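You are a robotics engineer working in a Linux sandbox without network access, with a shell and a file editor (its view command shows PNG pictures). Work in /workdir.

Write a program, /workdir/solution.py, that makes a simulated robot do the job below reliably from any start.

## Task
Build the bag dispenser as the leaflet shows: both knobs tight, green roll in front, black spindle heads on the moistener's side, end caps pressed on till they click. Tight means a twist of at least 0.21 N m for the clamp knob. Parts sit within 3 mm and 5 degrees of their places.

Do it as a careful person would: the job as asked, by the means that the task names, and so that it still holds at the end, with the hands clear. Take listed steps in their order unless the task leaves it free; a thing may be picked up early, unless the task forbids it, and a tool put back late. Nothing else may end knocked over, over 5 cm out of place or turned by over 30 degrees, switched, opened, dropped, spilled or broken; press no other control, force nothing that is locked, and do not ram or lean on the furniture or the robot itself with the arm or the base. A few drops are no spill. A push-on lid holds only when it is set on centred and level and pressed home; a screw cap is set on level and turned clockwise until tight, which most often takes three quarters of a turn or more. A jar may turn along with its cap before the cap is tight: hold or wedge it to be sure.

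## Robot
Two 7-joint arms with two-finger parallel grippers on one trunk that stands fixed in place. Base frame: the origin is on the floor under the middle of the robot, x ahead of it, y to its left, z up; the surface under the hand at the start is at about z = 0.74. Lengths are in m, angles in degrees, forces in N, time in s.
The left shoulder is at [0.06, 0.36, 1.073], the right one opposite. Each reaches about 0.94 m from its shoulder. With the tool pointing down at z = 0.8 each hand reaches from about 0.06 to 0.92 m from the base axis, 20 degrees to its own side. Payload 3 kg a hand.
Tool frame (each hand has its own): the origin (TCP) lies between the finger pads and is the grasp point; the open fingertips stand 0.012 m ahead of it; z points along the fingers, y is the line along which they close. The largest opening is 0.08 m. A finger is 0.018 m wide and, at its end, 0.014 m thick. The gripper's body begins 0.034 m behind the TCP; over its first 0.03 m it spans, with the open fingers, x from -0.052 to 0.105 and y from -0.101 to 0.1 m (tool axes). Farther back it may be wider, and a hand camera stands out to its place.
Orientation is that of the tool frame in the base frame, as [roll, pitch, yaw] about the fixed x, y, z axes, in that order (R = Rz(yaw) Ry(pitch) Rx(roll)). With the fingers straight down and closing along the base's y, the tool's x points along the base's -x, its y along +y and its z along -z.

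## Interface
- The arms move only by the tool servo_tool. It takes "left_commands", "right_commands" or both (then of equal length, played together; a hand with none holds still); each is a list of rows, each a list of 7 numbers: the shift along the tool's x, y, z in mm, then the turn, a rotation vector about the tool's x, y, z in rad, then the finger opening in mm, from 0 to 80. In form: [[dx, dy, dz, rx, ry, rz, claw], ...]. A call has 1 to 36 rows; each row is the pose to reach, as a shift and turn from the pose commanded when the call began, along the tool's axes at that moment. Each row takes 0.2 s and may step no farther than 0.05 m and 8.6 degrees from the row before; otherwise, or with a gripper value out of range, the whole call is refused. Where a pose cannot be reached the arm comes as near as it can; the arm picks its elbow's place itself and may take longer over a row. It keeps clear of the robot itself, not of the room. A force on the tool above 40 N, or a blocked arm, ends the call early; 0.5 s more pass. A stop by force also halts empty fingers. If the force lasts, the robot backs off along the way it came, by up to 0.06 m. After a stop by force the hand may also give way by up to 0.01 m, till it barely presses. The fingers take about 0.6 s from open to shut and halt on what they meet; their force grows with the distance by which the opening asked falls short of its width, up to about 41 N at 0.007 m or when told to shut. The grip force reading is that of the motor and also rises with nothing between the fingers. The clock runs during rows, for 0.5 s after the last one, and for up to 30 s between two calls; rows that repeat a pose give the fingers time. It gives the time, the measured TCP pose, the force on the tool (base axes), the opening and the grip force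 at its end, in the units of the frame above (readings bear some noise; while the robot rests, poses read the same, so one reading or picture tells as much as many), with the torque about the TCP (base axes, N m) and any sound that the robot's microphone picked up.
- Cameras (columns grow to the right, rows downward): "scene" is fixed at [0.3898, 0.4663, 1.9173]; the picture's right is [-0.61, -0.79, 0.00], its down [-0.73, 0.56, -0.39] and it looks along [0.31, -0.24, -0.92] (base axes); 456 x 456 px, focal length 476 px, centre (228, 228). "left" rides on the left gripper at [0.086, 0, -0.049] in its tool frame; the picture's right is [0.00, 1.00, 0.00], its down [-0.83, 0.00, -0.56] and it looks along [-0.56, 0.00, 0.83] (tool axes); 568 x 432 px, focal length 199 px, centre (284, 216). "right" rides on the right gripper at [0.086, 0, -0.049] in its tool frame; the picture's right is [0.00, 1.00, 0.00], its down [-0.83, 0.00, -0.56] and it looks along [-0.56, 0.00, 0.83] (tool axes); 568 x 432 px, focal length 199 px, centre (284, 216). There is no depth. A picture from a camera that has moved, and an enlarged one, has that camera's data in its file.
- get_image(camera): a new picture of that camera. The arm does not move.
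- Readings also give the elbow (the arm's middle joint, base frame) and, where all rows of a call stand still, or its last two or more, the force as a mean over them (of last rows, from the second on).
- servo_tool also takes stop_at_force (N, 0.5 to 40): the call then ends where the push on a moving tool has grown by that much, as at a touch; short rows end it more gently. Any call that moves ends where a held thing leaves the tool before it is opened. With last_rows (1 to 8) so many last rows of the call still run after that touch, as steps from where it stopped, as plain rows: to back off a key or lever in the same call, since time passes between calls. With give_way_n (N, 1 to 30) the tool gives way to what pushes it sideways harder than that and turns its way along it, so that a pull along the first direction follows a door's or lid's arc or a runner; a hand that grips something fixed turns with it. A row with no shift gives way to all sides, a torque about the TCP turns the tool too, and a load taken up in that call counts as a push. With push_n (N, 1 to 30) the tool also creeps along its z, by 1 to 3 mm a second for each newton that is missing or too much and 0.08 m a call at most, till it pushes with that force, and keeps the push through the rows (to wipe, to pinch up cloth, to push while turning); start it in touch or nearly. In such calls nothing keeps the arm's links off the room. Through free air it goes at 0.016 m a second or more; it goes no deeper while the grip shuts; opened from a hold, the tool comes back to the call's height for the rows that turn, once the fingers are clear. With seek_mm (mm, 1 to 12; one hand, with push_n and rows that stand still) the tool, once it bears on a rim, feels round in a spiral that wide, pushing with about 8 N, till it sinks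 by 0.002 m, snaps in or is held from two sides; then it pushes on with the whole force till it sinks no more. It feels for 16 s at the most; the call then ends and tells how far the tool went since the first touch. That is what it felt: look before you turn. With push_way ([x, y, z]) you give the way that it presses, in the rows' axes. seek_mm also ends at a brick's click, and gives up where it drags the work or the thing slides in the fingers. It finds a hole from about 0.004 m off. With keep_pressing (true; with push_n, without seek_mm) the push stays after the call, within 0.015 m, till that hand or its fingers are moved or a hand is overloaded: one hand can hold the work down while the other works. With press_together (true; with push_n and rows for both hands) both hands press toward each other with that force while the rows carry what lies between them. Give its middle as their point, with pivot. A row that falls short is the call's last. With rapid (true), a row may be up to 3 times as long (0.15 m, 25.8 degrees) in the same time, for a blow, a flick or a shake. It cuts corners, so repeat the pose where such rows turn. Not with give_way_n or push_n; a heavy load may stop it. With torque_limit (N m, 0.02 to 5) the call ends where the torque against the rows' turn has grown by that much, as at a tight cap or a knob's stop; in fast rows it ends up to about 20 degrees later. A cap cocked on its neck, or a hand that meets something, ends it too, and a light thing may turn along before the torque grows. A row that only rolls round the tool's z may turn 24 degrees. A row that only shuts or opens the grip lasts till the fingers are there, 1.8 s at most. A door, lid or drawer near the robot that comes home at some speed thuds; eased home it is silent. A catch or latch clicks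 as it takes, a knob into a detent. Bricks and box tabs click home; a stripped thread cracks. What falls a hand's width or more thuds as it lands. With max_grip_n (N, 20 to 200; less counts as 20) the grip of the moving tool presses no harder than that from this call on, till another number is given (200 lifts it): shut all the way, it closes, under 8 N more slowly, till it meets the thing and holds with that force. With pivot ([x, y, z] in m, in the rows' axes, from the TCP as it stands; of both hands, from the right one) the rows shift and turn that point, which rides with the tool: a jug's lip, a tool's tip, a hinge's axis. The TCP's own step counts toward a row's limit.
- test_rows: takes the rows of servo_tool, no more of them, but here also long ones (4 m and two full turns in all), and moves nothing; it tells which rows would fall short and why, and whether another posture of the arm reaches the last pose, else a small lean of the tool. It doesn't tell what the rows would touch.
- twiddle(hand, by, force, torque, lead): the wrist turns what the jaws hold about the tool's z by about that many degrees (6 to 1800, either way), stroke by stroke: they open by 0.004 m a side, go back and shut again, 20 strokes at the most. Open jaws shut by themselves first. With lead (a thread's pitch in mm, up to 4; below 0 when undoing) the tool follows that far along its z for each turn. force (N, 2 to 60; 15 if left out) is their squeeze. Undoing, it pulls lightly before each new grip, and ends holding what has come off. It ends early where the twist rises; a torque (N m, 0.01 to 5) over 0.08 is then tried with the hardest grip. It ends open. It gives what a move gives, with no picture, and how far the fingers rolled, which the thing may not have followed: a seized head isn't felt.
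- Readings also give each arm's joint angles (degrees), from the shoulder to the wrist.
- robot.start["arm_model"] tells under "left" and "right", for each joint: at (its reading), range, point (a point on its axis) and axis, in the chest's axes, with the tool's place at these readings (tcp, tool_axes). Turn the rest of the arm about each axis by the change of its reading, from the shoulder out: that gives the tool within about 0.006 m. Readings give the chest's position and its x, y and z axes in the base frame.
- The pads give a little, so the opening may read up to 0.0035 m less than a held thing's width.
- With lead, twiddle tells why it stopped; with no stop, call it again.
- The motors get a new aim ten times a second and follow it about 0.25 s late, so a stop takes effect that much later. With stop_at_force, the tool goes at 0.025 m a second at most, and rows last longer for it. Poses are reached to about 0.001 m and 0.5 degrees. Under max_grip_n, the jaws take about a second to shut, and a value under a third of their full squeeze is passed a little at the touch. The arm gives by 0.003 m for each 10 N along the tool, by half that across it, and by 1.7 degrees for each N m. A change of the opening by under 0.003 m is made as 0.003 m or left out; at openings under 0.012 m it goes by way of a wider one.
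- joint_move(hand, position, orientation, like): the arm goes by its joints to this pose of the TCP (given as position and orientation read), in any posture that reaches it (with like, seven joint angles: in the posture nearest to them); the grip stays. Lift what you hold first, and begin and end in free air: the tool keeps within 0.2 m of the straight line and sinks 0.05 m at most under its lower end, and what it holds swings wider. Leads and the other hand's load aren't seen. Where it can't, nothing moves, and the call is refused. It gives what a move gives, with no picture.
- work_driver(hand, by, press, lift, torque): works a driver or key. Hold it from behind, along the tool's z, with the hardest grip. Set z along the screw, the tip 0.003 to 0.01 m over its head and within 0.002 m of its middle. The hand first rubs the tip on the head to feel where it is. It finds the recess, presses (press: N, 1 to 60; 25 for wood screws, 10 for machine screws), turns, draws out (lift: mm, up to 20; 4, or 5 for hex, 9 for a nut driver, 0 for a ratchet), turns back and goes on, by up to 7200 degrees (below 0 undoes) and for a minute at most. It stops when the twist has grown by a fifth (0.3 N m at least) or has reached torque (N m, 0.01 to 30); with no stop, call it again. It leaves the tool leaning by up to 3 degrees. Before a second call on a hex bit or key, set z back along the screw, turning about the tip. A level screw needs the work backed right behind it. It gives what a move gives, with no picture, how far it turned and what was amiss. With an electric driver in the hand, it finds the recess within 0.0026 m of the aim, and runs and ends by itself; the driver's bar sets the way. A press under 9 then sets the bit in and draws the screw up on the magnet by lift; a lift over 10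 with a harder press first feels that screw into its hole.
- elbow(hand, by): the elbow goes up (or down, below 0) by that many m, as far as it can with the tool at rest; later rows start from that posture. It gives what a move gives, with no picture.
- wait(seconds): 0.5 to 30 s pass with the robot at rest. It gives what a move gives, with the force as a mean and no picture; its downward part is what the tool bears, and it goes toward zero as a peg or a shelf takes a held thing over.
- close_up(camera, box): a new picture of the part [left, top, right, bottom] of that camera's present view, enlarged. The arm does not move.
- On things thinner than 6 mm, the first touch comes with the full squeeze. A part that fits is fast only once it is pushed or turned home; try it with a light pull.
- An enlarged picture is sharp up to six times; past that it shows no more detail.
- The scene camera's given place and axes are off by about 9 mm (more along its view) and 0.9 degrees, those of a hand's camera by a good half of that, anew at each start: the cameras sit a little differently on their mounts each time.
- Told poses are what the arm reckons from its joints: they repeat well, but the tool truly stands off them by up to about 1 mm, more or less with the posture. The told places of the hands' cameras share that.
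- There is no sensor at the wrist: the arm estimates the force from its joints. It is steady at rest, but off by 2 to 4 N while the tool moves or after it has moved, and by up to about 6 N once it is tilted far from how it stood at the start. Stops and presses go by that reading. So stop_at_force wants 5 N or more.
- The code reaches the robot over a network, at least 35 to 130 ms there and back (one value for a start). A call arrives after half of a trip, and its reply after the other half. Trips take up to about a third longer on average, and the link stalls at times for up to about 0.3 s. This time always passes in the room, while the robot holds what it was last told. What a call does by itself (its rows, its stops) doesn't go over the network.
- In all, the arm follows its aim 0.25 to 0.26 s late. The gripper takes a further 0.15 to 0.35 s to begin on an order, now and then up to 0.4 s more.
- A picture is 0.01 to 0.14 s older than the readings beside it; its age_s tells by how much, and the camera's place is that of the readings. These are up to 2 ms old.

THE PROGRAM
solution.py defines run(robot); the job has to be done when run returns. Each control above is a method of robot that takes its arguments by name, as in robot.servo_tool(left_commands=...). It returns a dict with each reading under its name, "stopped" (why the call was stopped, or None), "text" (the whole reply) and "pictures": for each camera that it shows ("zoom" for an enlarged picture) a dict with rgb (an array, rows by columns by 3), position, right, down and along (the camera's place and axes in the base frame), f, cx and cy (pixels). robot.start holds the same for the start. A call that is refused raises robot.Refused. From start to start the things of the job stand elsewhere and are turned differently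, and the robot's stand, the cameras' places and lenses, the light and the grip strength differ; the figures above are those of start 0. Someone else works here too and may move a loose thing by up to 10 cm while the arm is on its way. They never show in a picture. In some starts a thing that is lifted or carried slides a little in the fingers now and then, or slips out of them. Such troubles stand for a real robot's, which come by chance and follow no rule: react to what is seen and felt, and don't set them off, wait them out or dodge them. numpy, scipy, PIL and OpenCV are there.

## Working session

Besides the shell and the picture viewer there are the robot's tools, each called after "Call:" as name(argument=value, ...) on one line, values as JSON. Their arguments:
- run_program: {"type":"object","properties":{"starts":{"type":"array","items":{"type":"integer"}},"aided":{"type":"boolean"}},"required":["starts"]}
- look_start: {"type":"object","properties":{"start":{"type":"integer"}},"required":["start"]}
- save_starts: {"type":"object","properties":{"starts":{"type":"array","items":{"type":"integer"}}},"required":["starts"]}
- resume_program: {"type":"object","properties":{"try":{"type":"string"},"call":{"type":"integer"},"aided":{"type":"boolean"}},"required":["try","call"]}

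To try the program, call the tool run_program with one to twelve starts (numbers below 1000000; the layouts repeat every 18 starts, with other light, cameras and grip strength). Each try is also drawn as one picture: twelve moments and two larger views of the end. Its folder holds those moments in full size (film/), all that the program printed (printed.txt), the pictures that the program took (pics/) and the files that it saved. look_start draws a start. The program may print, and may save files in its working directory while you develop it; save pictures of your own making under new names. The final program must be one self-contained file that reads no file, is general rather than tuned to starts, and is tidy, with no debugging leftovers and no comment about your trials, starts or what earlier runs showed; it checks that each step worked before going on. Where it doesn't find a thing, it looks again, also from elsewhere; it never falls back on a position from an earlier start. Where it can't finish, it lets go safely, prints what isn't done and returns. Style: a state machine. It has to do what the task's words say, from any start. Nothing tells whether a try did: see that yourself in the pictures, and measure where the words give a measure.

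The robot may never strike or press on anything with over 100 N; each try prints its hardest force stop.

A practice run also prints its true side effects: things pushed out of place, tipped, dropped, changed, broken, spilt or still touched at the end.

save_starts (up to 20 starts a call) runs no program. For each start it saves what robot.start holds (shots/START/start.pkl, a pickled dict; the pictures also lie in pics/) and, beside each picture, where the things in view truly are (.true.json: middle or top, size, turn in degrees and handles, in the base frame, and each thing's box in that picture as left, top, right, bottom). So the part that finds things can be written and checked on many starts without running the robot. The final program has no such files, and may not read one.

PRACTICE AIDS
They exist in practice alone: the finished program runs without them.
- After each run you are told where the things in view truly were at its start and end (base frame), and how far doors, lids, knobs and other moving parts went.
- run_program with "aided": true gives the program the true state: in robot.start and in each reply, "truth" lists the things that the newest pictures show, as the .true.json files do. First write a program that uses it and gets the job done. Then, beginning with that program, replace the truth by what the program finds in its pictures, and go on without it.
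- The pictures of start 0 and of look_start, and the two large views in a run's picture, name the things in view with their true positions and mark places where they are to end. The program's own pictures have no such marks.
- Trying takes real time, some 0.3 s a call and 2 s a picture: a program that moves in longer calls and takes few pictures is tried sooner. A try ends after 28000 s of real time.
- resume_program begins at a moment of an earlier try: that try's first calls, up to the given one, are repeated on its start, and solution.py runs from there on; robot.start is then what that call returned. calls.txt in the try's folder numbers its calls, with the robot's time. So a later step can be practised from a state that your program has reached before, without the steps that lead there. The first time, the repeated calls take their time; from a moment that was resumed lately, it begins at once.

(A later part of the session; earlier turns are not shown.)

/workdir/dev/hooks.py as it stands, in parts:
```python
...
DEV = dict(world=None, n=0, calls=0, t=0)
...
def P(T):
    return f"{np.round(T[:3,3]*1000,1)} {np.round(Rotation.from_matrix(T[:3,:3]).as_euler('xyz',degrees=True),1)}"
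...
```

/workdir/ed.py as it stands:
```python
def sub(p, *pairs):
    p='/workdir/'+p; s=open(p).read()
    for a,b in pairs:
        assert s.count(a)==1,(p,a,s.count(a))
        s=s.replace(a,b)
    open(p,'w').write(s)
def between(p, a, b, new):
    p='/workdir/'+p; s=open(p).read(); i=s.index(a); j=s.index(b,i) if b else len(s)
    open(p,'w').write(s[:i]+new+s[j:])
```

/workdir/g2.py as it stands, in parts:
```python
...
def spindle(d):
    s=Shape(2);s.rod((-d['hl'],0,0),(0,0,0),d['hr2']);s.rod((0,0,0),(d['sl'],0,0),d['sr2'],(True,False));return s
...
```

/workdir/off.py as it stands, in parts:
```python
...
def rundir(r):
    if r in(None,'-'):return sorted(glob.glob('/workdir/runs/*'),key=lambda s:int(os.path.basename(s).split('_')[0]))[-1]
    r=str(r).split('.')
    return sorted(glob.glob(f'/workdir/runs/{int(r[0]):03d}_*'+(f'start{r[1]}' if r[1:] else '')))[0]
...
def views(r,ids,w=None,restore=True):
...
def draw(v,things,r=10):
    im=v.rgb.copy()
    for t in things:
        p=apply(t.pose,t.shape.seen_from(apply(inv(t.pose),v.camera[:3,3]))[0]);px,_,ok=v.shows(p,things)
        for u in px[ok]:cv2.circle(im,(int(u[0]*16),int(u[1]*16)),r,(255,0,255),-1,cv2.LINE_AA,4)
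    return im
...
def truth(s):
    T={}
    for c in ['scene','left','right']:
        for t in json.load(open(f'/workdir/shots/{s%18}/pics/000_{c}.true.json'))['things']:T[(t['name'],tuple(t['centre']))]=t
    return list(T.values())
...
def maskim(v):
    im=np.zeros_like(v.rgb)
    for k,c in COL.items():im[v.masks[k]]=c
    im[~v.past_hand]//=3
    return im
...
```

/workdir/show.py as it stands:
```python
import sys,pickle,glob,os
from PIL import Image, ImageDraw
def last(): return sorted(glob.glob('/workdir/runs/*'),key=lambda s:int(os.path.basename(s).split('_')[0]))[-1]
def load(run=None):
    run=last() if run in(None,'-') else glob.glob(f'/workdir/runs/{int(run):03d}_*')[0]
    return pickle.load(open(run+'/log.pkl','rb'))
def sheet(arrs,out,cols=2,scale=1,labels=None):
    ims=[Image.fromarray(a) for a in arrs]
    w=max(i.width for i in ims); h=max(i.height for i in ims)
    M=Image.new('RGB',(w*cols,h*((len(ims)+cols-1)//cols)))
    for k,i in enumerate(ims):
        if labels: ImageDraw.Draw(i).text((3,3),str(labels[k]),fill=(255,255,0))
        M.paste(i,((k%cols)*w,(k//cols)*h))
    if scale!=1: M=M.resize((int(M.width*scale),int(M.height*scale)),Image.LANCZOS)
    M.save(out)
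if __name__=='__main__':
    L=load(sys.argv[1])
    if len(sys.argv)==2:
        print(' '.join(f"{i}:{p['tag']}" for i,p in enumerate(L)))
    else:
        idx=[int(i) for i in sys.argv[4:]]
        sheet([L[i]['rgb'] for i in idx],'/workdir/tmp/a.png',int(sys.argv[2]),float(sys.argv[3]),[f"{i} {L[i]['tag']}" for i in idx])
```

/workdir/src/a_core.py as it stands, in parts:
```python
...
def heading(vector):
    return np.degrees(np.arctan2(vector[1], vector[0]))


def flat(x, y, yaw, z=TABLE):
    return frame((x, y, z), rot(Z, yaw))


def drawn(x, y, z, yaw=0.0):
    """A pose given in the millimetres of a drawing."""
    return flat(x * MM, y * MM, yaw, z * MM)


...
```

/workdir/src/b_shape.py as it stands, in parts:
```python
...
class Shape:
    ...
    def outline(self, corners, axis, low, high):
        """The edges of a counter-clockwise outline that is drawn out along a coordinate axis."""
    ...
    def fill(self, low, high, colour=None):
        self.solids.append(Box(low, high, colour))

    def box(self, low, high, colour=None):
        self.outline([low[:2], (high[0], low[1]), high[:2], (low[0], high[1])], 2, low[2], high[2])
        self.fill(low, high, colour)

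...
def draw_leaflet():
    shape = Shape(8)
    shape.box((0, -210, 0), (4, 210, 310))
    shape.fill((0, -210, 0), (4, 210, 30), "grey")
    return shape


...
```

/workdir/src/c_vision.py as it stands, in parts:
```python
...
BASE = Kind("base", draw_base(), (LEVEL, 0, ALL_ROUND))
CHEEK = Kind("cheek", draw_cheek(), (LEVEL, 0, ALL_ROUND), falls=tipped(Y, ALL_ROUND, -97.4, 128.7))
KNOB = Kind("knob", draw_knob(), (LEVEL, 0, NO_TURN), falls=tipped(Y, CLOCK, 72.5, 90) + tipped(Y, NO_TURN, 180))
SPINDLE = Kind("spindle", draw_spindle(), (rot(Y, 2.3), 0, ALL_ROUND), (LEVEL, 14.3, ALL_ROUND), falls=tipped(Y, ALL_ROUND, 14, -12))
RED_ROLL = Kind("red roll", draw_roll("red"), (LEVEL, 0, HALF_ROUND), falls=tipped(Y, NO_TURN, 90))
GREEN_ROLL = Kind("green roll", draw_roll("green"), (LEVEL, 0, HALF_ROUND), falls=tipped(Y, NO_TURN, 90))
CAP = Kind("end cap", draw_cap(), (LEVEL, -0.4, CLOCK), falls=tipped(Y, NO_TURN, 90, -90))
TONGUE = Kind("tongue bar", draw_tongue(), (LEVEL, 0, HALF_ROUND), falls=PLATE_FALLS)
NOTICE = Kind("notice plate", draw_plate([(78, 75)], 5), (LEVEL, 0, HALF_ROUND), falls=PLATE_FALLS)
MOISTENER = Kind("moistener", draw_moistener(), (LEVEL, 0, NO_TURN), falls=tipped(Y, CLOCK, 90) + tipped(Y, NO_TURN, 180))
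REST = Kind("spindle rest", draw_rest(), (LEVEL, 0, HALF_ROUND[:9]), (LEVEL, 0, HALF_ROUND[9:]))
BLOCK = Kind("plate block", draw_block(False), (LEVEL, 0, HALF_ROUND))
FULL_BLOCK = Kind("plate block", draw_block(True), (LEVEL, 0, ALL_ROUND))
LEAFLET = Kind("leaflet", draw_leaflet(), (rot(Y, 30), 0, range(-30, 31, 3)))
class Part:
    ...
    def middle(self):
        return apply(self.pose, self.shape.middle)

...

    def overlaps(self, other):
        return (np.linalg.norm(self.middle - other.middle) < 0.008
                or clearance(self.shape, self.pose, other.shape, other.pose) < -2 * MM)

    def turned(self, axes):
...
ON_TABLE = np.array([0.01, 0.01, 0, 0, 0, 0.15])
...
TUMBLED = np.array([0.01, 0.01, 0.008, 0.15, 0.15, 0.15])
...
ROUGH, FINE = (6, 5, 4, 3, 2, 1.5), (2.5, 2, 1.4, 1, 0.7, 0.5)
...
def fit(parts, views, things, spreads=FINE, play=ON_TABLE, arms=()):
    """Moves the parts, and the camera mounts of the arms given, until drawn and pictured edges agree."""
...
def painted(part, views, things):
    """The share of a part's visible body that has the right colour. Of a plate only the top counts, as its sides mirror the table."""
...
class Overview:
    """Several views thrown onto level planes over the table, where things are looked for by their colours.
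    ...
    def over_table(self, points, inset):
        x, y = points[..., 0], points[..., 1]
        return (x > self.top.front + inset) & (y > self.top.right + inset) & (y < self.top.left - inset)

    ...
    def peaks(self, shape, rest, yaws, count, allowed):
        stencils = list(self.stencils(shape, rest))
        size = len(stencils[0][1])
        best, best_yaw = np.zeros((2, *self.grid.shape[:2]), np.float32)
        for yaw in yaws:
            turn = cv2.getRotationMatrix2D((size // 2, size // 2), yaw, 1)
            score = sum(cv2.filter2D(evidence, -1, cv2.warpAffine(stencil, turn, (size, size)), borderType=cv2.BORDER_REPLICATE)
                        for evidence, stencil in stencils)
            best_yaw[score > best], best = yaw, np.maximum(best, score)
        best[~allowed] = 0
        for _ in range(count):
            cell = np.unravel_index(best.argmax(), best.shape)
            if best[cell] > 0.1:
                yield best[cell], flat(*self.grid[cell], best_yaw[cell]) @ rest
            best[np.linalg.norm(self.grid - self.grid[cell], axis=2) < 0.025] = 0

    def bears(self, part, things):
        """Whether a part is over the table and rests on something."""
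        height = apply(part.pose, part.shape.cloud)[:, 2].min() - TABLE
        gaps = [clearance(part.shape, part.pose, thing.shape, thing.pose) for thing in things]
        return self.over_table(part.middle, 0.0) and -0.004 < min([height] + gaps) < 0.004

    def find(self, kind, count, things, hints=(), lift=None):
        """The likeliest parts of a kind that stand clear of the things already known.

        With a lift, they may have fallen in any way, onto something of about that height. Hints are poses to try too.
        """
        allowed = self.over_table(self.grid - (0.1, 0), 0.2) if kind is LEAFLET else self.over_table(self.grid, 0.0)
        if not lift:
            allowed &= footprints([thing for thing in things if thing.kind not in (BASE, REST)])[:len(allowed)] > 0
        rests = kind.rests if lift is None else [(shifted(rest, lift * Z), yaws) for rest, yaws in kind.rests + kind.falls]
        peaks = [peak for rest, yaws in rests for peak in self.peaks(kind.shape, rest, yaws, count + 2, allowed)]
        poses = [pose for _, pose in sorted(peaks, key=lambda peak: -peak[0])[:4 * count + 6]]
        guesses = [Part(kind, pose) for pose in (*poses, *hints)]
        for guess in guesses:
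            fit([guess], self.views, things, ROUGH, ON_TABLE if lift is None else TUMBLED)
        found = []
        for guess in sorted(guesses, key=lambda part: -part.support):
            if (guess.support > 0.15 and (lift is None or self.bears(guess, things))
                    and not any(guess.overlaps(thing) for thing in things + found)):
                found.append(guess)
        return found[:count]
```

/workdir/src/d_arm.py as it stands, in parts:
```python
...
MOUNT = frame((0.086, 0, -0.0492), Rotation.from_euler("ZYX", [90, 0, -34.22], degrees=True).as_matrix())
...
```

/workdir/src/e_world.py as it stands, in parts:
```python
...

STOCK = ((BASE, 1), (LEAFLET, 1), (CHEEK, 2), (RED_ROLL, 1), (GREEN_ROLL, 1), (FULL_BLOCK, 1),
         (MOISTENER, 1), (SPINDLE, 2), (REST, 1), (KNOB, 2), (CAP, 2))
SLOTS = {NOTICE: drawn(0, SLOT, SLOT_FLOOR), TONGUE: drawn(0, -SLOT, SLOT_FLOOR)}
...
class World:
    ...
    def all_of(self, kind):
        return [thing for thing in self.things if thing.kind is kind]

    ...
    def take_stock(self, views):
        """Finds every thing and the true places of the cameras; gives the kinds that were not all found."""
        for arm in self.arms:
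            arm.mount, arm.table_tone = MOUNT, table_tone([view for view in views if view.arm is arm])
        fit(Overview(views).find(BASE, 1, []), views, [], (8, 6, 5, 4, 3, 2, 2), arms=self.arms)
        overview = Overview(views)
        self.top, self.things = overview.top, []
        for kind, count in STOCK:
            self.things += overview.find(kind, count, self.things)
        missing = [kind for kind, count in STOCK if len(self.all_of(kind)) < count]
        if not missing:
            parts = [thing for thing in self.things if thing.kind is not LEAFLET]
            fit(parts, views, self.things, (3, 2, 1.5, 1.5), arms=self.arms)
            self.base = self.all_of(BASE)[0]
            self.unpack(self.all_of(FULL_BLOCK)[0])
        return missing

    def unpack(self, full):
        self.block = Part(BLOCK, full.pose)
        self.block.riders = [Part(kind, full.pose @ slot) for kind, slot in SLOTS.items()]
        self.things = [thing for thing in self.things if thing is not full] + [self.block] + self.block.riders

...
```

```bash
cd /workdir && cat t1.py && cat > tmp/dbg2.py <<'EOF'
import sys; sys.path.insert(0,'/workdir')
from off import *
for r in ('44.72','44.74','18.21'):
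    w,vs=views(r,range(8)); w.take_stock(vs); ov=Overview(vs); kind=LEAFLET
    allowed = ov.over_table(ov.grid - (0.1, 0), 0.2)
    for sc,pose in ov.peaks(kind.shape, *kind.rests[0], 3, allowed):
        g=Part(kind,pose); fit([g],vs,[w.all_of(BASE)[0]],ROUGH); print(r, round(sc,2), P(pose), P(g.pose), g.support, painted(g,vs,[]))
EOF
python3 tmp/dbg2.py; ls old
```

```text
from off import *
import time
NM={'base':'dispenser base','cheek':'dispenser cheek','knob':'clamp knob','spindle':'roll spindle','red roll':'red produce roll','green roll':'green produce roll','moistener':'finger moistener','tongue bar':'tongue bar'}
def check(w,s):
    T=truth(s);out=[]
    for t in w.things:
        c=[np.linalg.norm(np.array(u['centre'][:2])-t.middle[:2]) for u in T if u['name']==NM.get(t.kind.name,t.kind.name)]
        e=min(c)*1000 if c else 0
        if t.kind not in (NOTICE,TONGUE,BLOCK) and t.support<0.38 or e>2.5: out.append(f"{t.kind.name[-5:]} {t.support:.2f}/{e:.1f}")
    return ', '.join(out)
if __name__=='__main__':
  for r in sys.argv[1:]:
    w,vs=views(r,range(8));s=int(rundir(r).split('start')[1]);t=time.time()
    for a in w.arms:a.mount=MOUNT
    w.things=[];m=w.take_stock(vs);print(r,[k.name for k in m],round(time.time()-t),np.round(w.top,2),check(w,s),flush=True)
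  over(vs,w.things,4,.75)
44.72 0.33 [1032.   28.  742.] [ 0. 30. -6.] [1021.4   22.3  742. ] [-0.  30.  -3.4] 0.0 0.0
44.72 0.33 [1032.   -4.  742.] [ 0. 30. -6.] [1019.5   -7.5  742. ] [ 0.  30.  -3.3] 0.0 0.0
44.72 0.32 [1100.   76.  742.] [  0.  30. -30.] [1100.4   75.9  742. ] [  0.   30.  -29.8] 0.0 0.0
44.74 0.36 [1012. -100.  742.] [-0. 30.  6.] [1006.4  -97.4  742. ] [ 0.  30.   5.1] 0.0 0.0
44.74 0.34 [1008.  -72.  742.] [-0. 30.  6.] [1004.1  -70.6  742. ] [ 0.  30.   5.1] 0.0 0.0
44.74 0.33 [1024.  -52.  742.] [ 0. 30. -9.] [1025.2  -51.2  742. ] [ 0.  30.  -8.9] 0.0 0.0
18.21 0.38 [992. -88. 742.] [-0. 30.  3.] [987.4 -85.4 742. ] [-0.  30.   3.4] 0.0 0.0
18.21 0.36 [992. -60. 742.] [-0. 30.  3.] [985.9 -60.3 742. ] [-0.  30.   3.3] 0.0 0.0
18.21 0.35 [988. -20. 742.] [-0. 30.  3.] [983.7 -22.3 742. ] [-0.  30.   3.3] 0.0 0.0
a_core.py
b_shape.py
```

```bash
cd /workdir && python3 - <<'EOF'
from ed import *
sub('src/b_shape.py', ('''    shape.box((0, -210, 0), (4, 210, 310))
''', '''    shape.outline([(0, -210), (4, -210), (4, 210), (0, 210)], 2, 0, 310)
    shape.fill((0, -210, 30), (4, 210, 310))
'''))
EOF
ls runs | grep "^018\|^04[0-4]" | tr '\n' ' '; (timeout 570 python3 t1.py 18.20 18.21 18.22 18.23 18.24 18.25 18.26 18.27 18.29 18.30 18.31 18.32 18.34 > tmp/k1.txt 2>&1 &  timeout 570 python3 t1.py 44.72 44.73 44.74 44.75 44.76 44.77 41.47 41.48 41.49 43.68 43.69 43.59 > tmp/k2.txt 2>&1; wait); cat tmp/k1.txt tmp/k2.txt
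```

```text
018_start20 018_start21 018_start22 018_start23 018_start24 018_start26 018_start27 018_start29 018_start30 018_start31 018_start32 018_start34 040_start36 040_start39 040_start41 040_start44 041_start47 041_start48 041_start49 042_start50 042_start51 042_start57 043_start59 043_start68 043_start69 044_start72 044_start73 044_start74 044_start75 044_start76 044_start77 18.20 ['spindle rest', 'knob'] 10 [ 0.55 -0.45  0.73] block 0.21/827.7, indle 0.19/408.0, indle 0.18/62.9, d cap 0.37/2.0
18.21 [] 13 [ 0.55 -0.55  0.63] indle 0.37/1.7, d cap 0.36/0.8
18.22 [] 13 [ 0.55 -0.5   0.68] 
18.23 [] 13 [ 0.55 -0.56  0.53] 
18.24 [] 13 [ 0.55 -0.56  0.58] tener 0.36/1.5
Traceback (most recent call last):
  File "/workdir/t1.py", line 13, in <module>
    w,vs=views(r,range(8));s=int(rundir(r).split('start')[1]);t=time.time()
         ~~~~~^^^^^^^^^^^^
  File "/workdir/off.py", line 16, in views
    d=pickle.load(open(f'{rundir(r)}/v/{i:03d}.pkl','rb'));a=getattr(w,d['name']);a.pose=d['tool'];a.opening=d['opening']
                          ~~~~~~^^^
  File "/workdir/off.py", line 10, in rundir
    return sorted(glob.glob(f'/workdir/runs/{int(r[0]):03d}_*'+(f'start{r[1]}' if r[1:] else '')))[0]
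           ~~~~~~~~~~~~~~~~~~~~~~~~~~~~~~~~~~~~~~~~~~~~~~~~~~~~~~~~~~~~~~~~~~~~~~~~~~~~~~~~~~~~~~~^^^
IndexError: list index out of range
44.72 [] 14 [ 0.55 -0.5   0.68]  rest 0.35/12.0
44.73 [] 13 [ 0.55 -0.5   0.68]  rest 0.19/20.0
44.74 [] 13 [ 0.55 -0.45  0.73] d cap 0.31/2.2
44.75 [] 13 [ 0.55 -0.55  0.63] indle 0.37/0.9
44.76 [] 12 [ 0.55 -0.5   0.68] 
44.77 [] 11 [ 0.55 -0.56  0.53] d cap 0.44/2.7
41.47 [] 11 [ 0.55 -0.55  0.63] 
41.48 [] 11 [ 0.55 -0.5   0.68] 
41.49 [] 12 [ 0.55 -0.45  0.73] 
43.68 [] 12 [ 0.55 -0.54  0.63]  rest 0.30/10.8
43.69 [] 11 [ 0.55 -0.56  0.58] 
43.59 [] 11 [ 0.55 -0.56  0.53] d cap 0.33/2.7
```

```bash
cd /workdir && cat > tmp/dbg2.py <<'EOF'
import sys; sys.path.insert(0,'/workdir')
from off import *
import off
r=sys.argv[1]; a=int(sys.argv[2]) if sys.argv[2:] else 0
w,vs=views(r,range(a,a+8))
for arm in w.arms: arm.mount=MOUNT
_find=Overview.find; _fit=fit
def fit2(parts,*a,**k):
    b=parts[0].pose if parts else None; _fit(parts,*a,**k)
    if len(parts)==1 and parts[0].kind.name in sys.argv[3:]: print(parts[0].kind.name,P(b),P(parts[0].pose),round(parts[0].support,2),round(painted(parts[0],vs,w.things),2))
off.fit=fit2
print([k.name for k in w.take_stock(vs)])
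sheet([draw(v,w.things) for v in vs[:4]]+[maskim(v) for v in vs[:4]]+[draw(v,w.things) for v in vs[4:]]+[maskim(v) for v in vs[4:]],'/workdir/tmp/a.png',4,.7,list(range(16)))
EOF
python3 tmp/dbg2.py 18.20 0 "plate block" spindle
```

```text
plate block [ 640. -224.  740.] [ 0.  0. 72.] [ 640.5 -219.6  740. ] [ 0.   0.  72.7] 0.21 0.59
plate block [ 648. -200.  740.] [ 0.  0. 72.] [ 646.4 -202.3  740. ] [ 0.   0.  73.9] 0.17 0.54
plate block [ 632. -248.  740.] [ 0.  0. 72.] [ 630.7 -251.2  740. ] [ 0.   0.  72.9] 0.17 0.48
spindle [644. -80. 766.] [   0.    0. -102.] [644.5 -79.7 766. ] [   0.     0.  -101.9] 0.15 0.54
spindle [ 720. -116.  766.] [   0.    0. -114.] [ 717.2 -114.4  766. ] [   0.     0.  -112.3] 0.18 0.62
spindle [716.  272.  751.7] [  0.    2.3 -24. ] [717.6 271.  751.7] [ -0.    2.3 -23.9] 0.18 0.88
spindle [644.  -80.  751.7] [   0.     2.3 -102. ] [644.5 -77.6 751.7] [   0.     2.3 -101.8] 0.13 0.51
spindle [ 724.  -120.   751.7] [   0.     2.3 -114. ] [ 720.5 -118.6  751.7] [   0.     2.3 -106.7] 0.16 0.57
spindle [684.  272.  751.7] [   0.     2.3 -120. ] [677.3 276.4 751.7] [   0.     2.3 -115.2] 0.33 0.93
spindle [668. 252. 766.] [   0.    0. -114.] [670.5 249.4 766. ] [   0.     0.  -113.7] 0.19 0.95
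spindle [652. -56. 766.] [ 0.  0. 60.] [651.7 -58.2 766. ] [ 0.   0.  60.9] 0.04 0.23
['spindle rest', 'knob']
```

View /workdir/tmp/a.png

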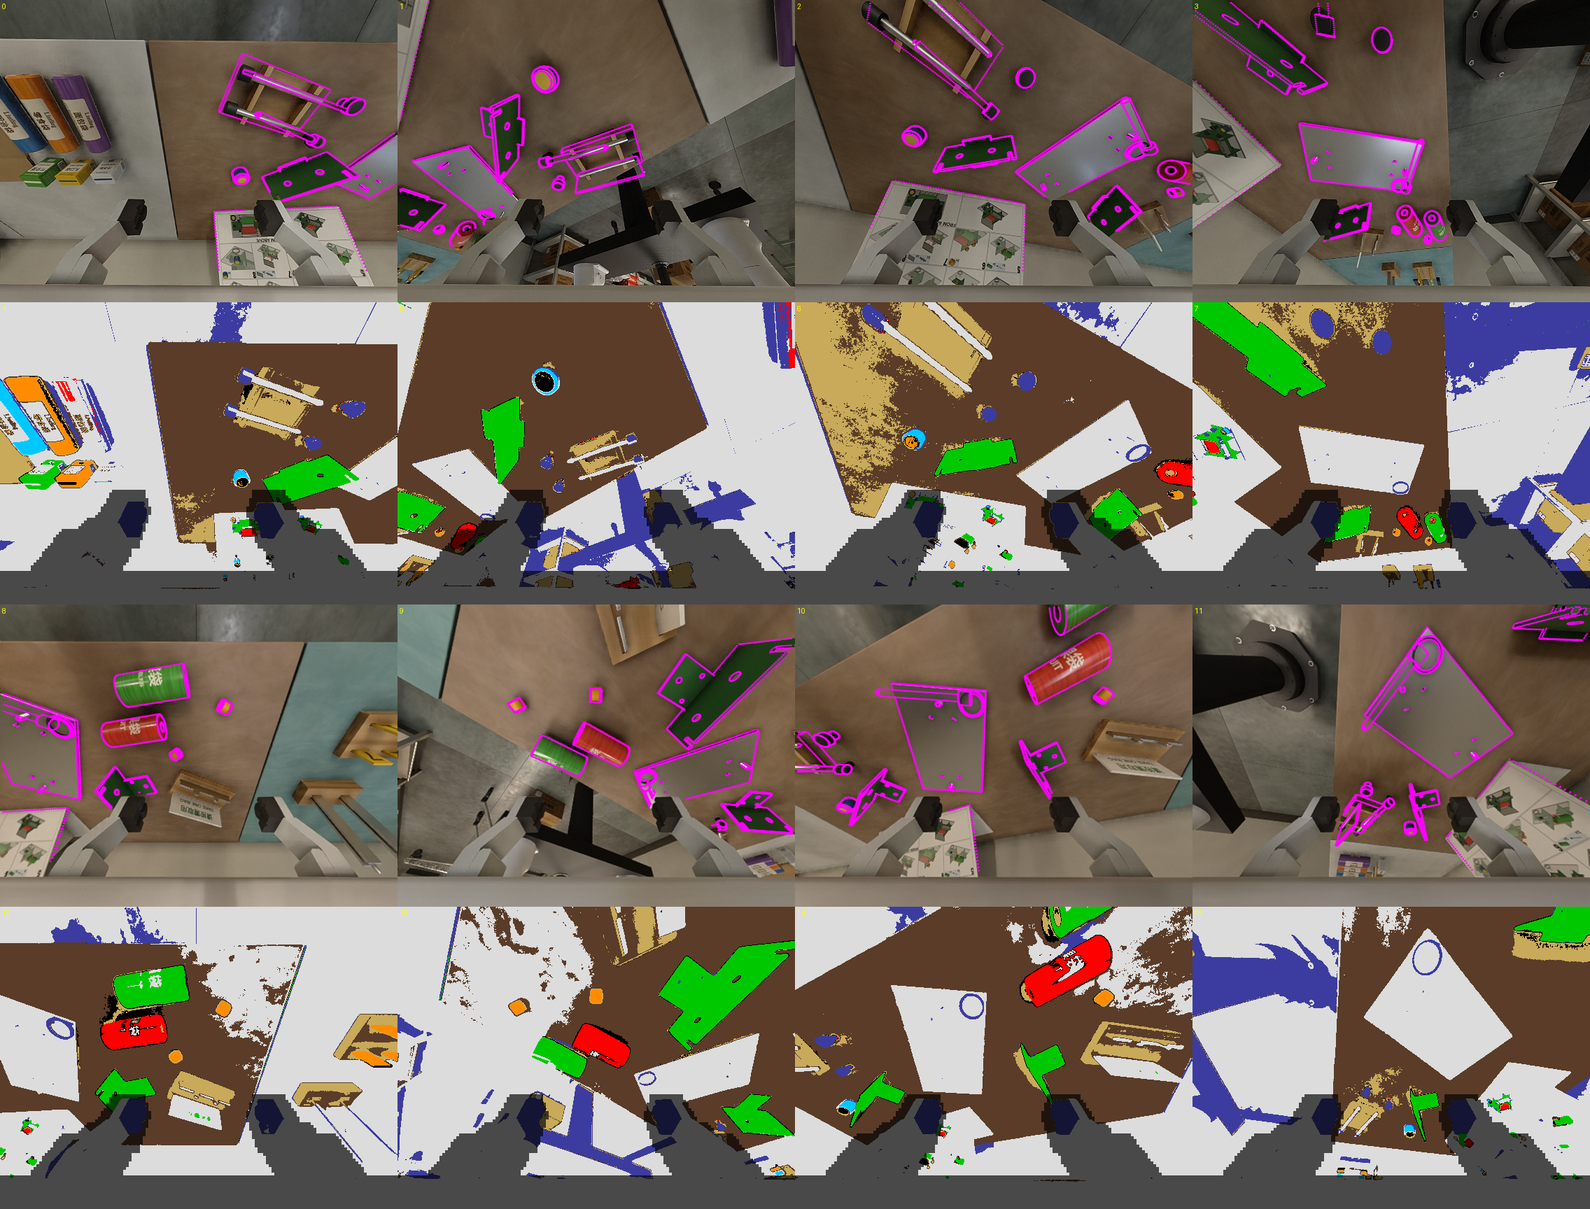

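```bash
cd /workdir && python3 - <<'EOF'
from ed import *
sub('src/c_vision.py', ("best[np.linalg.norm(self.grid - self.grid[cell], axis=2) < 0.025] = 0", "best[np.linalg.norm(self.grid - self.grid[cell], axis=2) < max(0.025, min(0.05, shape.radius / 2))] = 0"),
("self.peaks(kind.shape, rest, yaws, count + 2, allowed)]", "self.peaks(kind.shape, rest, yaws, count + 4, allowed)]"),
("if thing.kind not in (BASE, REST)])", "if lift is None or thing.kind not in (BASE, REST)])"))
sub('src/e_world.py', ('''STOCK = ((BASE, 1), (LEAFLET, 1), (CHEEK, 2), (RED_ROLL, 1), (GREEN_ROLL, 1), (FULL_BLOCK, 1),
         (MOISTENER, 1), (SPINDLE, 2), (REST, 1), (KNOB, 2), (CAP, 2))''', '''STOCK = ((BASE, 1), (LEAFLET, 1), (CHEEK, 2), (RED_ROLL, 1), (GREEN_ROLL, 1), (MOISTENER, 1),
         (SPINDLE, 2), (REST, 1), (FULL_BLOCK, 1), (KNOB, 2), (CAP, 2))'''),
('''            self.things += overview.find(kind, count, self.things)
''', '''            self.things += overview.find(kind, count, self.things, self.under_spindles() if kind is REST else ())
'''),
('''    def unpack(self, full):''', '''    def under_spindles(self):
        """The poses of a rest in which the spindles might lie."""
        return [flat(*spindle.pose[:2, 3], heading(spindle.pose[:3, 0])) @ drawn(75, y, 0) for spindle in self.all_of(SPINDLE) for y in (30, -30)]

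    def unpack(self, full):'''))
EOF
cat > t1.py <<'EOF'
# t1.py RUN.START[:tour] ... : offline take_stock, prints doubtful things (support/error mm)
from off import *
import time
NM={'base':'dispenser base','cheek':'dispenser cheek','knob':'clamp knob','spindle':'roll spindle','red roll':'red produce roll','green roll':'green produce roll','moistener':'finger moistener','tongue bar':'tongue bar'}
def check(w,s):
    T=truth(s);out=[]
    for t in w.things:
        c=[np.linalg.norm(np.array(u['centre'][:2])-t.middle[:2]) for u in T if u['name']==NM.get(t.kind.name,t.kind.name)]
        e=min(c)*1000 if c else 0
        if t.kind not in (NOTICE,TONGUE,BLOCK) and t.support<0.33 or e>3: out.append(f"{t.kind.name[-5:]} {t.support:.2f}/{e:.1f}")
    return ', '.join(out)
if __name__=='__main__':
  for r in sys.argv[1:]:
    r,_,k=r.partition(':');k=8*int(k or 0)
    w,vs=views(r,range(k,k+8));s=int(rundir(r).split('start')[1]);t=time.time()
    for a in w.arms:a.mount=MOUNT
    w.things=[];m=w.take_stock(vs);print(r,k//8,[k.name for k in m],round(time.time()-t),check(w,s),flush=True)
EOF
(timeout 570 python3 t1.py 18.20 18.21 18.22 18.23 18.24 18.26 18.27 18.29 18.30 18.31 18.32 18.34 40.36 40.39 40.41 40.44 42.50 42.51 42.57 44.74:1 44.74:2 44.74:3 44.74:5 > tmp/k1.txt 2>&1 &  timeout 570 python3 t1.py 44.72 44.73 44.74 44.75 44.76 44.77 41.47 41.48 41.49 43.68 43.69 43.59 44.72:1 44.72:2 44.73:1 44.73:2 44.75:1 44.75:2 44.76:1 44.76:2 44.76:5 44.77:1 44.77:2 > tmp/k2.txt 2>&1; wait); cat tmp/k1.txt tmp/k2.txt
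```

```text
18.20 0 [] 28 
18.21 0 [] 16 
18.22 0 [] 17 
18.23 0 [] 17 
18.24 0 [] 16 
18.26 0 [] 16 
18.27 0 [] 17 
18.29 0 [] 17 
18.30 0 [] 17  rest 0.20/4.2
18.31 0 [] 17 
18.32 0 [] 17 
18.34 0 [] 17 d cap 0.29/4.2
40.36 0 [] 23 
40.39 0 [] 18 indle 0.50/481.3
40.41 0 [] 19 tener 0.33/1.5, d cap 0.29/2.8, block 0.00/3.1, plate 0.00/4.1, e bar 0.00/3.3
40.44 0 [] 20 
42.50 0 [] 19 
42.51 0 [] 19 d cap 0.31/1.6
42.57 0 [] 20 
44.74 1 [] 20 d cap 0.30/1.3
44.74 2 [] 21 
44.74 3 [] 20 
44.74 5 [] 21 
44.72 0 [] 28 
44.73 0 ['spindle rest'] 14 indle 0.32/0.4, block 0.29/0.0
44.74 0 [] 16 d cap 0.31/2.2
44.75 0 [] 16 
44.76 0 [] 17 
44.77 0 [] 16 
41.47 0 [] 16 
41.48 0 [] 16 
41.49 0 [] 17 
43.68 0 [] 17 
43.69 0 [] 16 
43.59 0 [] 16 
44.72 1 [] 21 
44.72 2 [] 19 
44.73 1 [] 19 
44.73 2 [] 21 aflet 0.26/0.0
44.75 1 [] 23 
44.75 2 [] 18 
44.76 1 [] 19 
44.76 2 [] 19 plate 0.00/56.8, e bar 0.00/55.9
44.76 5 [] 27 plate 0.00/57.6, e bar 0.00/56.3
44.77 1 [] 24 
44.77 2 [] 18 indle 0.48/4.8, indle 0.45/6.0
```

```bash
cd /workdir && python3 tmp/dbg2.py 40.39 0 spindle; python3 tmp/dbg2.py 44.76 16 "plate block";  python3 tmp/dbg2.py 44.73 0 "plate block" "spindle rest"
```

```text
spindle [ 668. -396.  766.] [ 0.  0. 60.] [ 667.6 -397.1  766. ] [ 0.   0.  60.2] 0.33 0.77
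spindle [ 584. -176.  766.] [  0.   0. 168.] [ 582.8 -174.   766. ] [  0.    0.  166.4] 0.23 0.91
spindle [ 648. -176.  766.] [   0.    0. -180.] [ 647.3 -175.5  766. ] [  0.    0.  178.7] 0.15 0.7
spindle [ 612. -368.  766.] [ 0.  0. 60.] [ 615.1 -367.5  766. ] [ 0.   0.  60.2] 0.4 0.76
spindle [ 584.  -172.   751.7] [  0.    2.3 168. ] [ 581.2 -174.3  751.7] [  0.    2.3 167.1] 0.19 0.85
spindle [ 648.  -176.   751.7] [   0.     2.3 -180. ] [ 644.  -173.5  751.7] [  0.    2.3 178.9] 0.17 0.59
spindle [556.  20. 766.] [ 0.  0. 96.] [551.7  18.1 766. ] [ 0.  0. 90.] 0.22 0.96
spindle [620.  -12.  751.7] [ 0.   2.3 54. ] [622.1 -12.7 751.7] [ 0.   2.3 56.7] 0.13 0.63
spindle [788.  224.  751.7] [   0.     2.3 -126. ] [787.1 219.9 751.7] [   0.     2.3 -125.8] 0.15 0.7
spindle [556. 188. 766.] [ 0.  0. 96.] [553.  189.5 766. ] [ 0.   0.  93.3] 0.17 0.89
spindle [980.  128.  751.7] [  0.    2.3 -90. ] [974.3 128.7 751.7] [ -0.    2.3 -84.9] 0.33 0.76
spindle [980.  -12.  751.7] [ 0.   2.3 90. ] [982.4 -15.5 751.7] [-0.   2.3 91. ] 0.48 0.94
[]
plate block [856. 492. 740.] [ 0.  0. 54.] [856.8 493.5 740. ] [ 0.   0.  54.5] 0.22 0.38
plate block [ 592. -312.  740.] [  0.   0. -78.] [ 592.  -316.1  740. ] [  0.    0.  -76.8] 0.09 0.39
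plate block [1116. -380.  740.] [0. 0. 0.] [1114.1 -377.9  740. ] [0. 0. 0.] 0.08 0.51
plate block [ 656. -348.  740.] [  0.   0. 102.] [ 655.7 -342.7  740. ] [  0.   0. 103.] 0.07 0.34
plate block [824. 448. 740.] [ 0.  0. 54.] [824.4 448.2 740. ] [ 0.   0.  54.3] 0.12 0.32
[]
spindle rest [ 704. -304.  740.] [ 0.  0. 90.] [ 705.7 -301.3  740. ] [ 0.   0.  84.9] 0.41 0.75
spindle rest [ 704. -304.  740.] [ 0.  0. 80.] [ 705.7 -301.3  740. ] [ 0.   0.  84.8] 0.41 0.74
spindle rest [844. 420. 740.] [ 0.  0. 80.] [846.1 416.1 740. ] [ 0.   0.  79.6] 0.14 0.5
spindle rest [844. 420. 740.] [ 0.  0. 90.] [845.6 417.4 740. ] [ 0.   0.  88.6] 0.14 0.51
spindle rest [840. 460. 740.] [ 0.  0. 90.] [839.4 460.8 740. ] [ 0.   0.  92.7] 0.09 0.35
spindle rest [836. 460. 740.] [ 0.  0. 70.] [836.8 459.2 740. ] [ 0.   0.  68.6] 0.08 0.34
spindle rest [ 744. -304.  740.] [ 0.  0. 90.] [ 738.1 -304.1  740. ] [ 0.   0.  85.1] 0.17 0.53
spindle rest [ 744. -308.  740.] [ 0.  0. 80.] [ 739.6 -304.3  740. ] [ 0.  0. 85.] 0.16 0.51
spindle rest [1120. -368.  740.] [ 0.  0. 10.] [1114.8 -363.6  740. ] [ 0.   0.  12.6] 0.12 0.56
spindle rest [1120. -376.  740.] [  0.   0. 170.] [1122. -375.  740.] [  0.    0.  169.9] 0.08 0.56
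spindle rest [ 642.9 -295.9  740. ] [ 0.   0.  83.9] [ 643.1 -296.2  740. ] [ 0.   0.  85.7] 0.08 0.32
spindle rest [ 702.5 -302.3  740. ] [ 0.   0.  83.9] [ 705.6 -301.3  740. ] [ 0.   0.  84.9] 0.41 0.75
spindle rest [ 703.5 -301.3  740. ] [ 0.  0. 84.] [ 705.7 -301.3  740. ] [ 0.   0.  84.9] 0.41 0.75
spindle rest [ 763.1 -307.6  740. ] [ 0.  0. 84.] [ 762.3 -306.   740. ] [ 0.   0.  85.5] 0.1 0.39
plate block [852. 448. 740.] [  0.   0. -96.] [853.4 454.  740. ] [  0.   0. -97.] 0.29 0.58
plate block [848. 396. 740.] [  0.   0. -90.] [846.4 399.4 740. ] [  0.    0.  -96.4] 0.14 0.47
plate block [ 700. -304.  740.] [ 0.  0. 84.] [ 702.1 -300.3  740. ] [ 0.   0.  85.1] 0.18 0.63
plate block [860. 500. 740.] [   0.    0. -102.] [859.  499.8 740. ] [  0.    0.  -98.3] 0.15 0.42
plate block [1120. -356.  740.] [0. 0. 0.] [1120.  -355.8  740. ] [ 0.   0.  -2.8] 0.15 0.65
['spindle rest']
```

View /workdir/tmp/a.png

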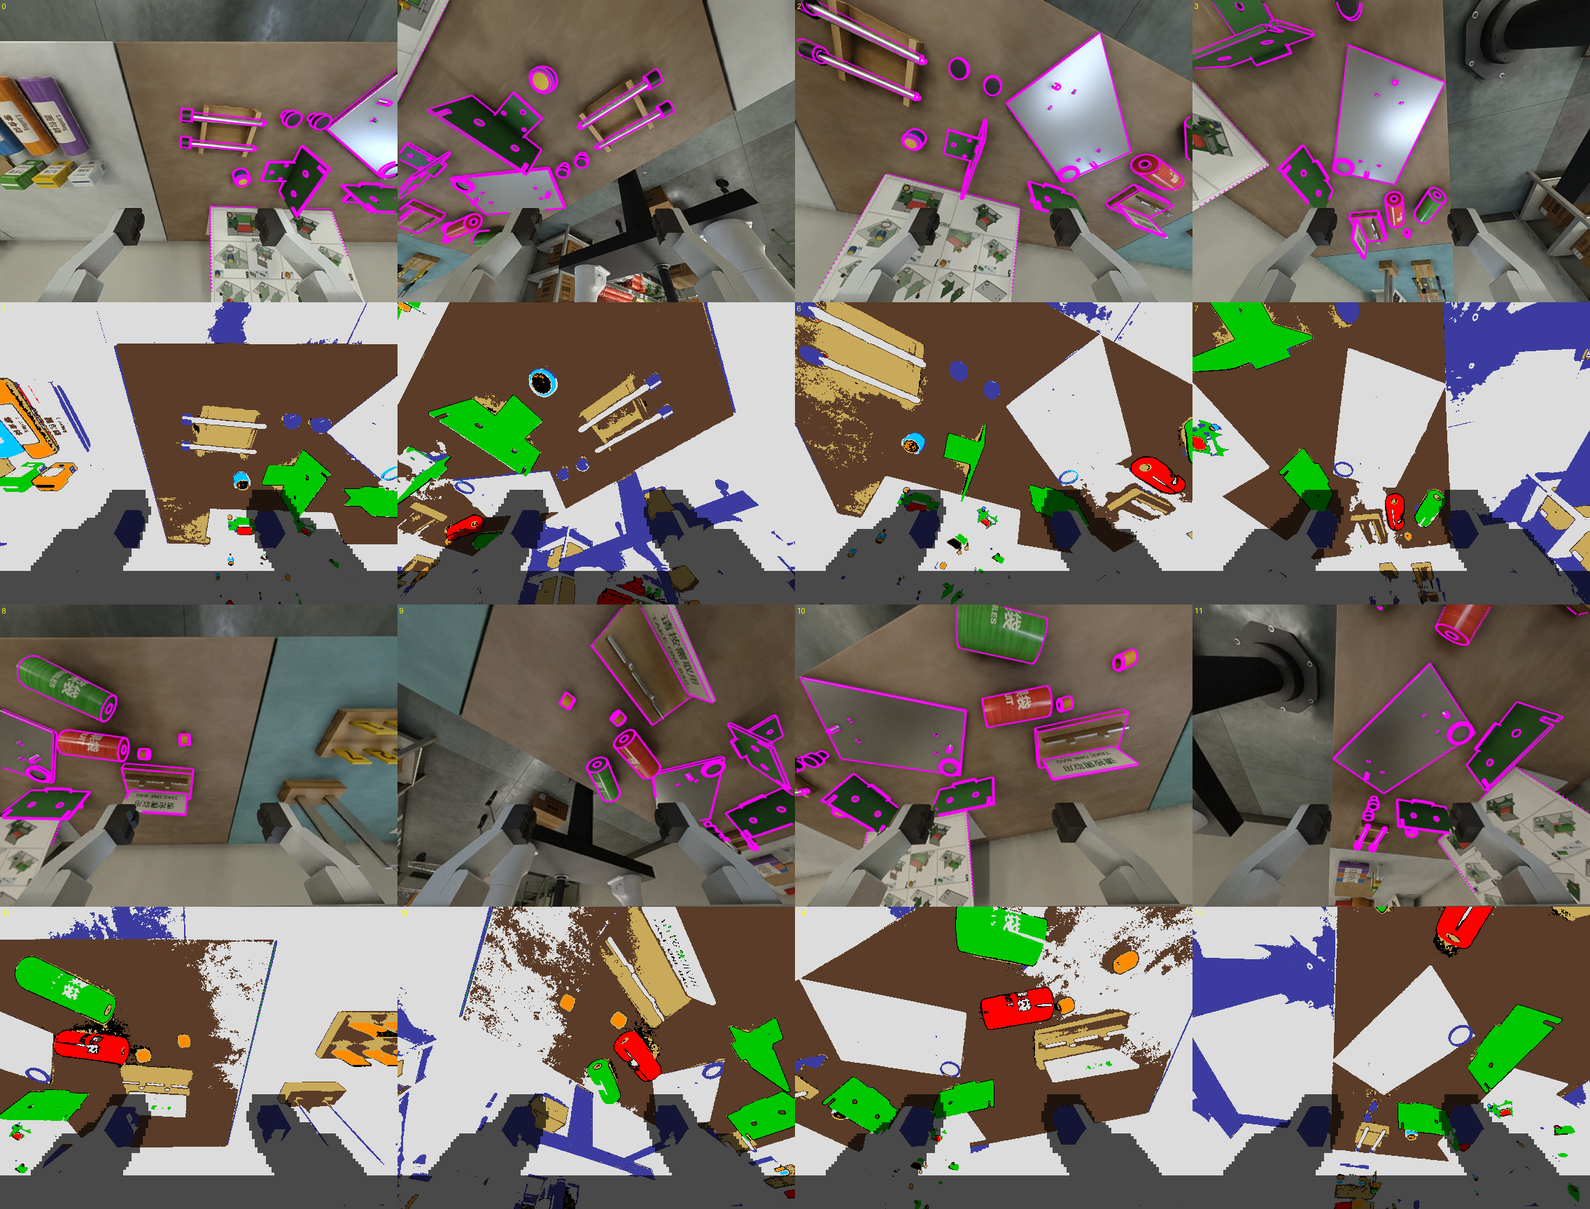

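```bash
cd /workdir && python3 - <<'EOF'
from ed import *
between('src/c_vision.py', "        poses = [pose for _, pose in sorted(peaks", None, '''        peaks = sorted(peaks, key=lambda peak: -peak[0])[:4 * count + 6]
        if kind in (BASE, FULL_BLOCK):
            peaks += [(score, pose @ drawn(0, 0, 0, 180)) for score, pose in peaks]
        guesses = [(score, Part(kind, pose)) for score, pose in peaks + [(peaks[0][0] if peaks else 1, hint) for hint in hints]]
        for _, guess in guesses:
            fit([guess], self.views, things, ROUGH, ON_TABLE if lift is None else TUMBLED)
        if globals().get('SHOW') == kind.name: print([(round(float(s), 2), round(g.support, 2), P(g.pose)) for s, g in guesses])  # DEV
        found = []
        for _, guess in sorted(guesses, key=lambda option: -option[0] * option[1].support):
            if (guess.support > 0.15 and (lift is None or self.bears(guess, things))
                    and not any(guess.overlaps(thing) for thing in things + found)):
                found.append(guess)
        return found[:count]
''')
sub('src/c_vision.py', ('''    def overlaps(self, other):
''', '''    def overlaps(self, other):
        if {self.kind, other.kind} == {REST, SPINDLE}:
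            return False
'''))
EOF
cat > tmp/dbg3.py <<'EOF'
import sys; sys.path.insert(0,'/workdir')
from off import *
import off
r=sys.argv[1]; a=int(sys.argv[2]); off.SHOW=sys.argv[3]
w,vs=views(r,range(a,a+8))
for arm in w.arms: arm.mount=MOUNT
print([k.name for k in w.take_stock(vs)])
EOF
python3 tmp/dbg3.py 40.39 0 spindle | sed 's/  */ /g' & python3 tmp/dbg3.py 44.76 16 "plate block" | sed 's/  */ /g'; wait
```

```text
[(0.55, np.float64(0.33), '[ 667.6 -397.1 766. ] [ 0. 0. 60.2]'), (0.53, np.float64(0.23), '[ 582.8 -174. 766. ] [ 0. 0. 166.4]'), (0.5, np.float64(0.15), '[ 647.3 -175.5 766. ] [ 0. 0. 178.7]'), (0.48, np.float64(0.4), '[ 615.1 -367.5 766. ] [ 0. 0. 60.2]'), (0.46, np.float64(0.19), '[ 581.2 -174.3 751.7] [ 0. 2.3 167.1]'), (0.39, np.float64(0.17), '[ 644. -173.5 751.7] [ 0. 2.3 178.9]'), (0.33, np.float64(0.22), '[551.7 18.1 766. ] [ 0. 0. 90.]'), (0.33, np.float64(0.13), '[622.1 -12.7 751.7] [ 0. 2.3 56.7]'), (0.33, np.float64(0.15), '[787.1 219.9 751.7] [ 0. 2.3 -125.8]'), (0.32, np.float64(0.17), '[553. 189.5 766. ] [ 0. 0. 93.3]'), (0.31, np.float64(0.33), '[974.3 128.7 751.7] [ -0. 2.3 -84.9]'), (0.31, np.float64(0.48), '[982.4 -15.5 751.7] [-0. 2.3 91. ]')]
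[]
[(0.35, np.float64(0.22), '[856.8 493.5 740. ] [ 0. 0. 54.5]'), (0.32, np.float64(0.09), '[ 592. -316.1 740. ] [ 0. 0. -76.8]'), (0.32, np.float64(0.08), '[1114.1 -377.9 740. ] [0. 0. 0.]'), (0.26, np.float64(0.07), '[ 655.7 -342.7 740. ] [ 0. 0. 103.]'), (0.26, np.float64(0.12), '[824.4 448.2 740. ] [ 0. 0. 54.3]'), (0.35, np.float64(0.38), '[856.9 493.4 740. ] [ 0. 0. -125.7]'), (0.32, np.float64(0.04), '[ 587.5 -312.7 740. ] [ 0. 0. 102.8]'), (0.32, np.float64(0.05), '[1120. -377.7 740. ] [ 0. 0. -178.7]'), (0.26, np.float64(0.06), '[ 655.2 -341. 740. ] [ 0. 0. -78.4]'), (0.26, np.float64(0.18), '[824.9 448.5 740. ] [ 0. 0. -125.5]')]
[]
```

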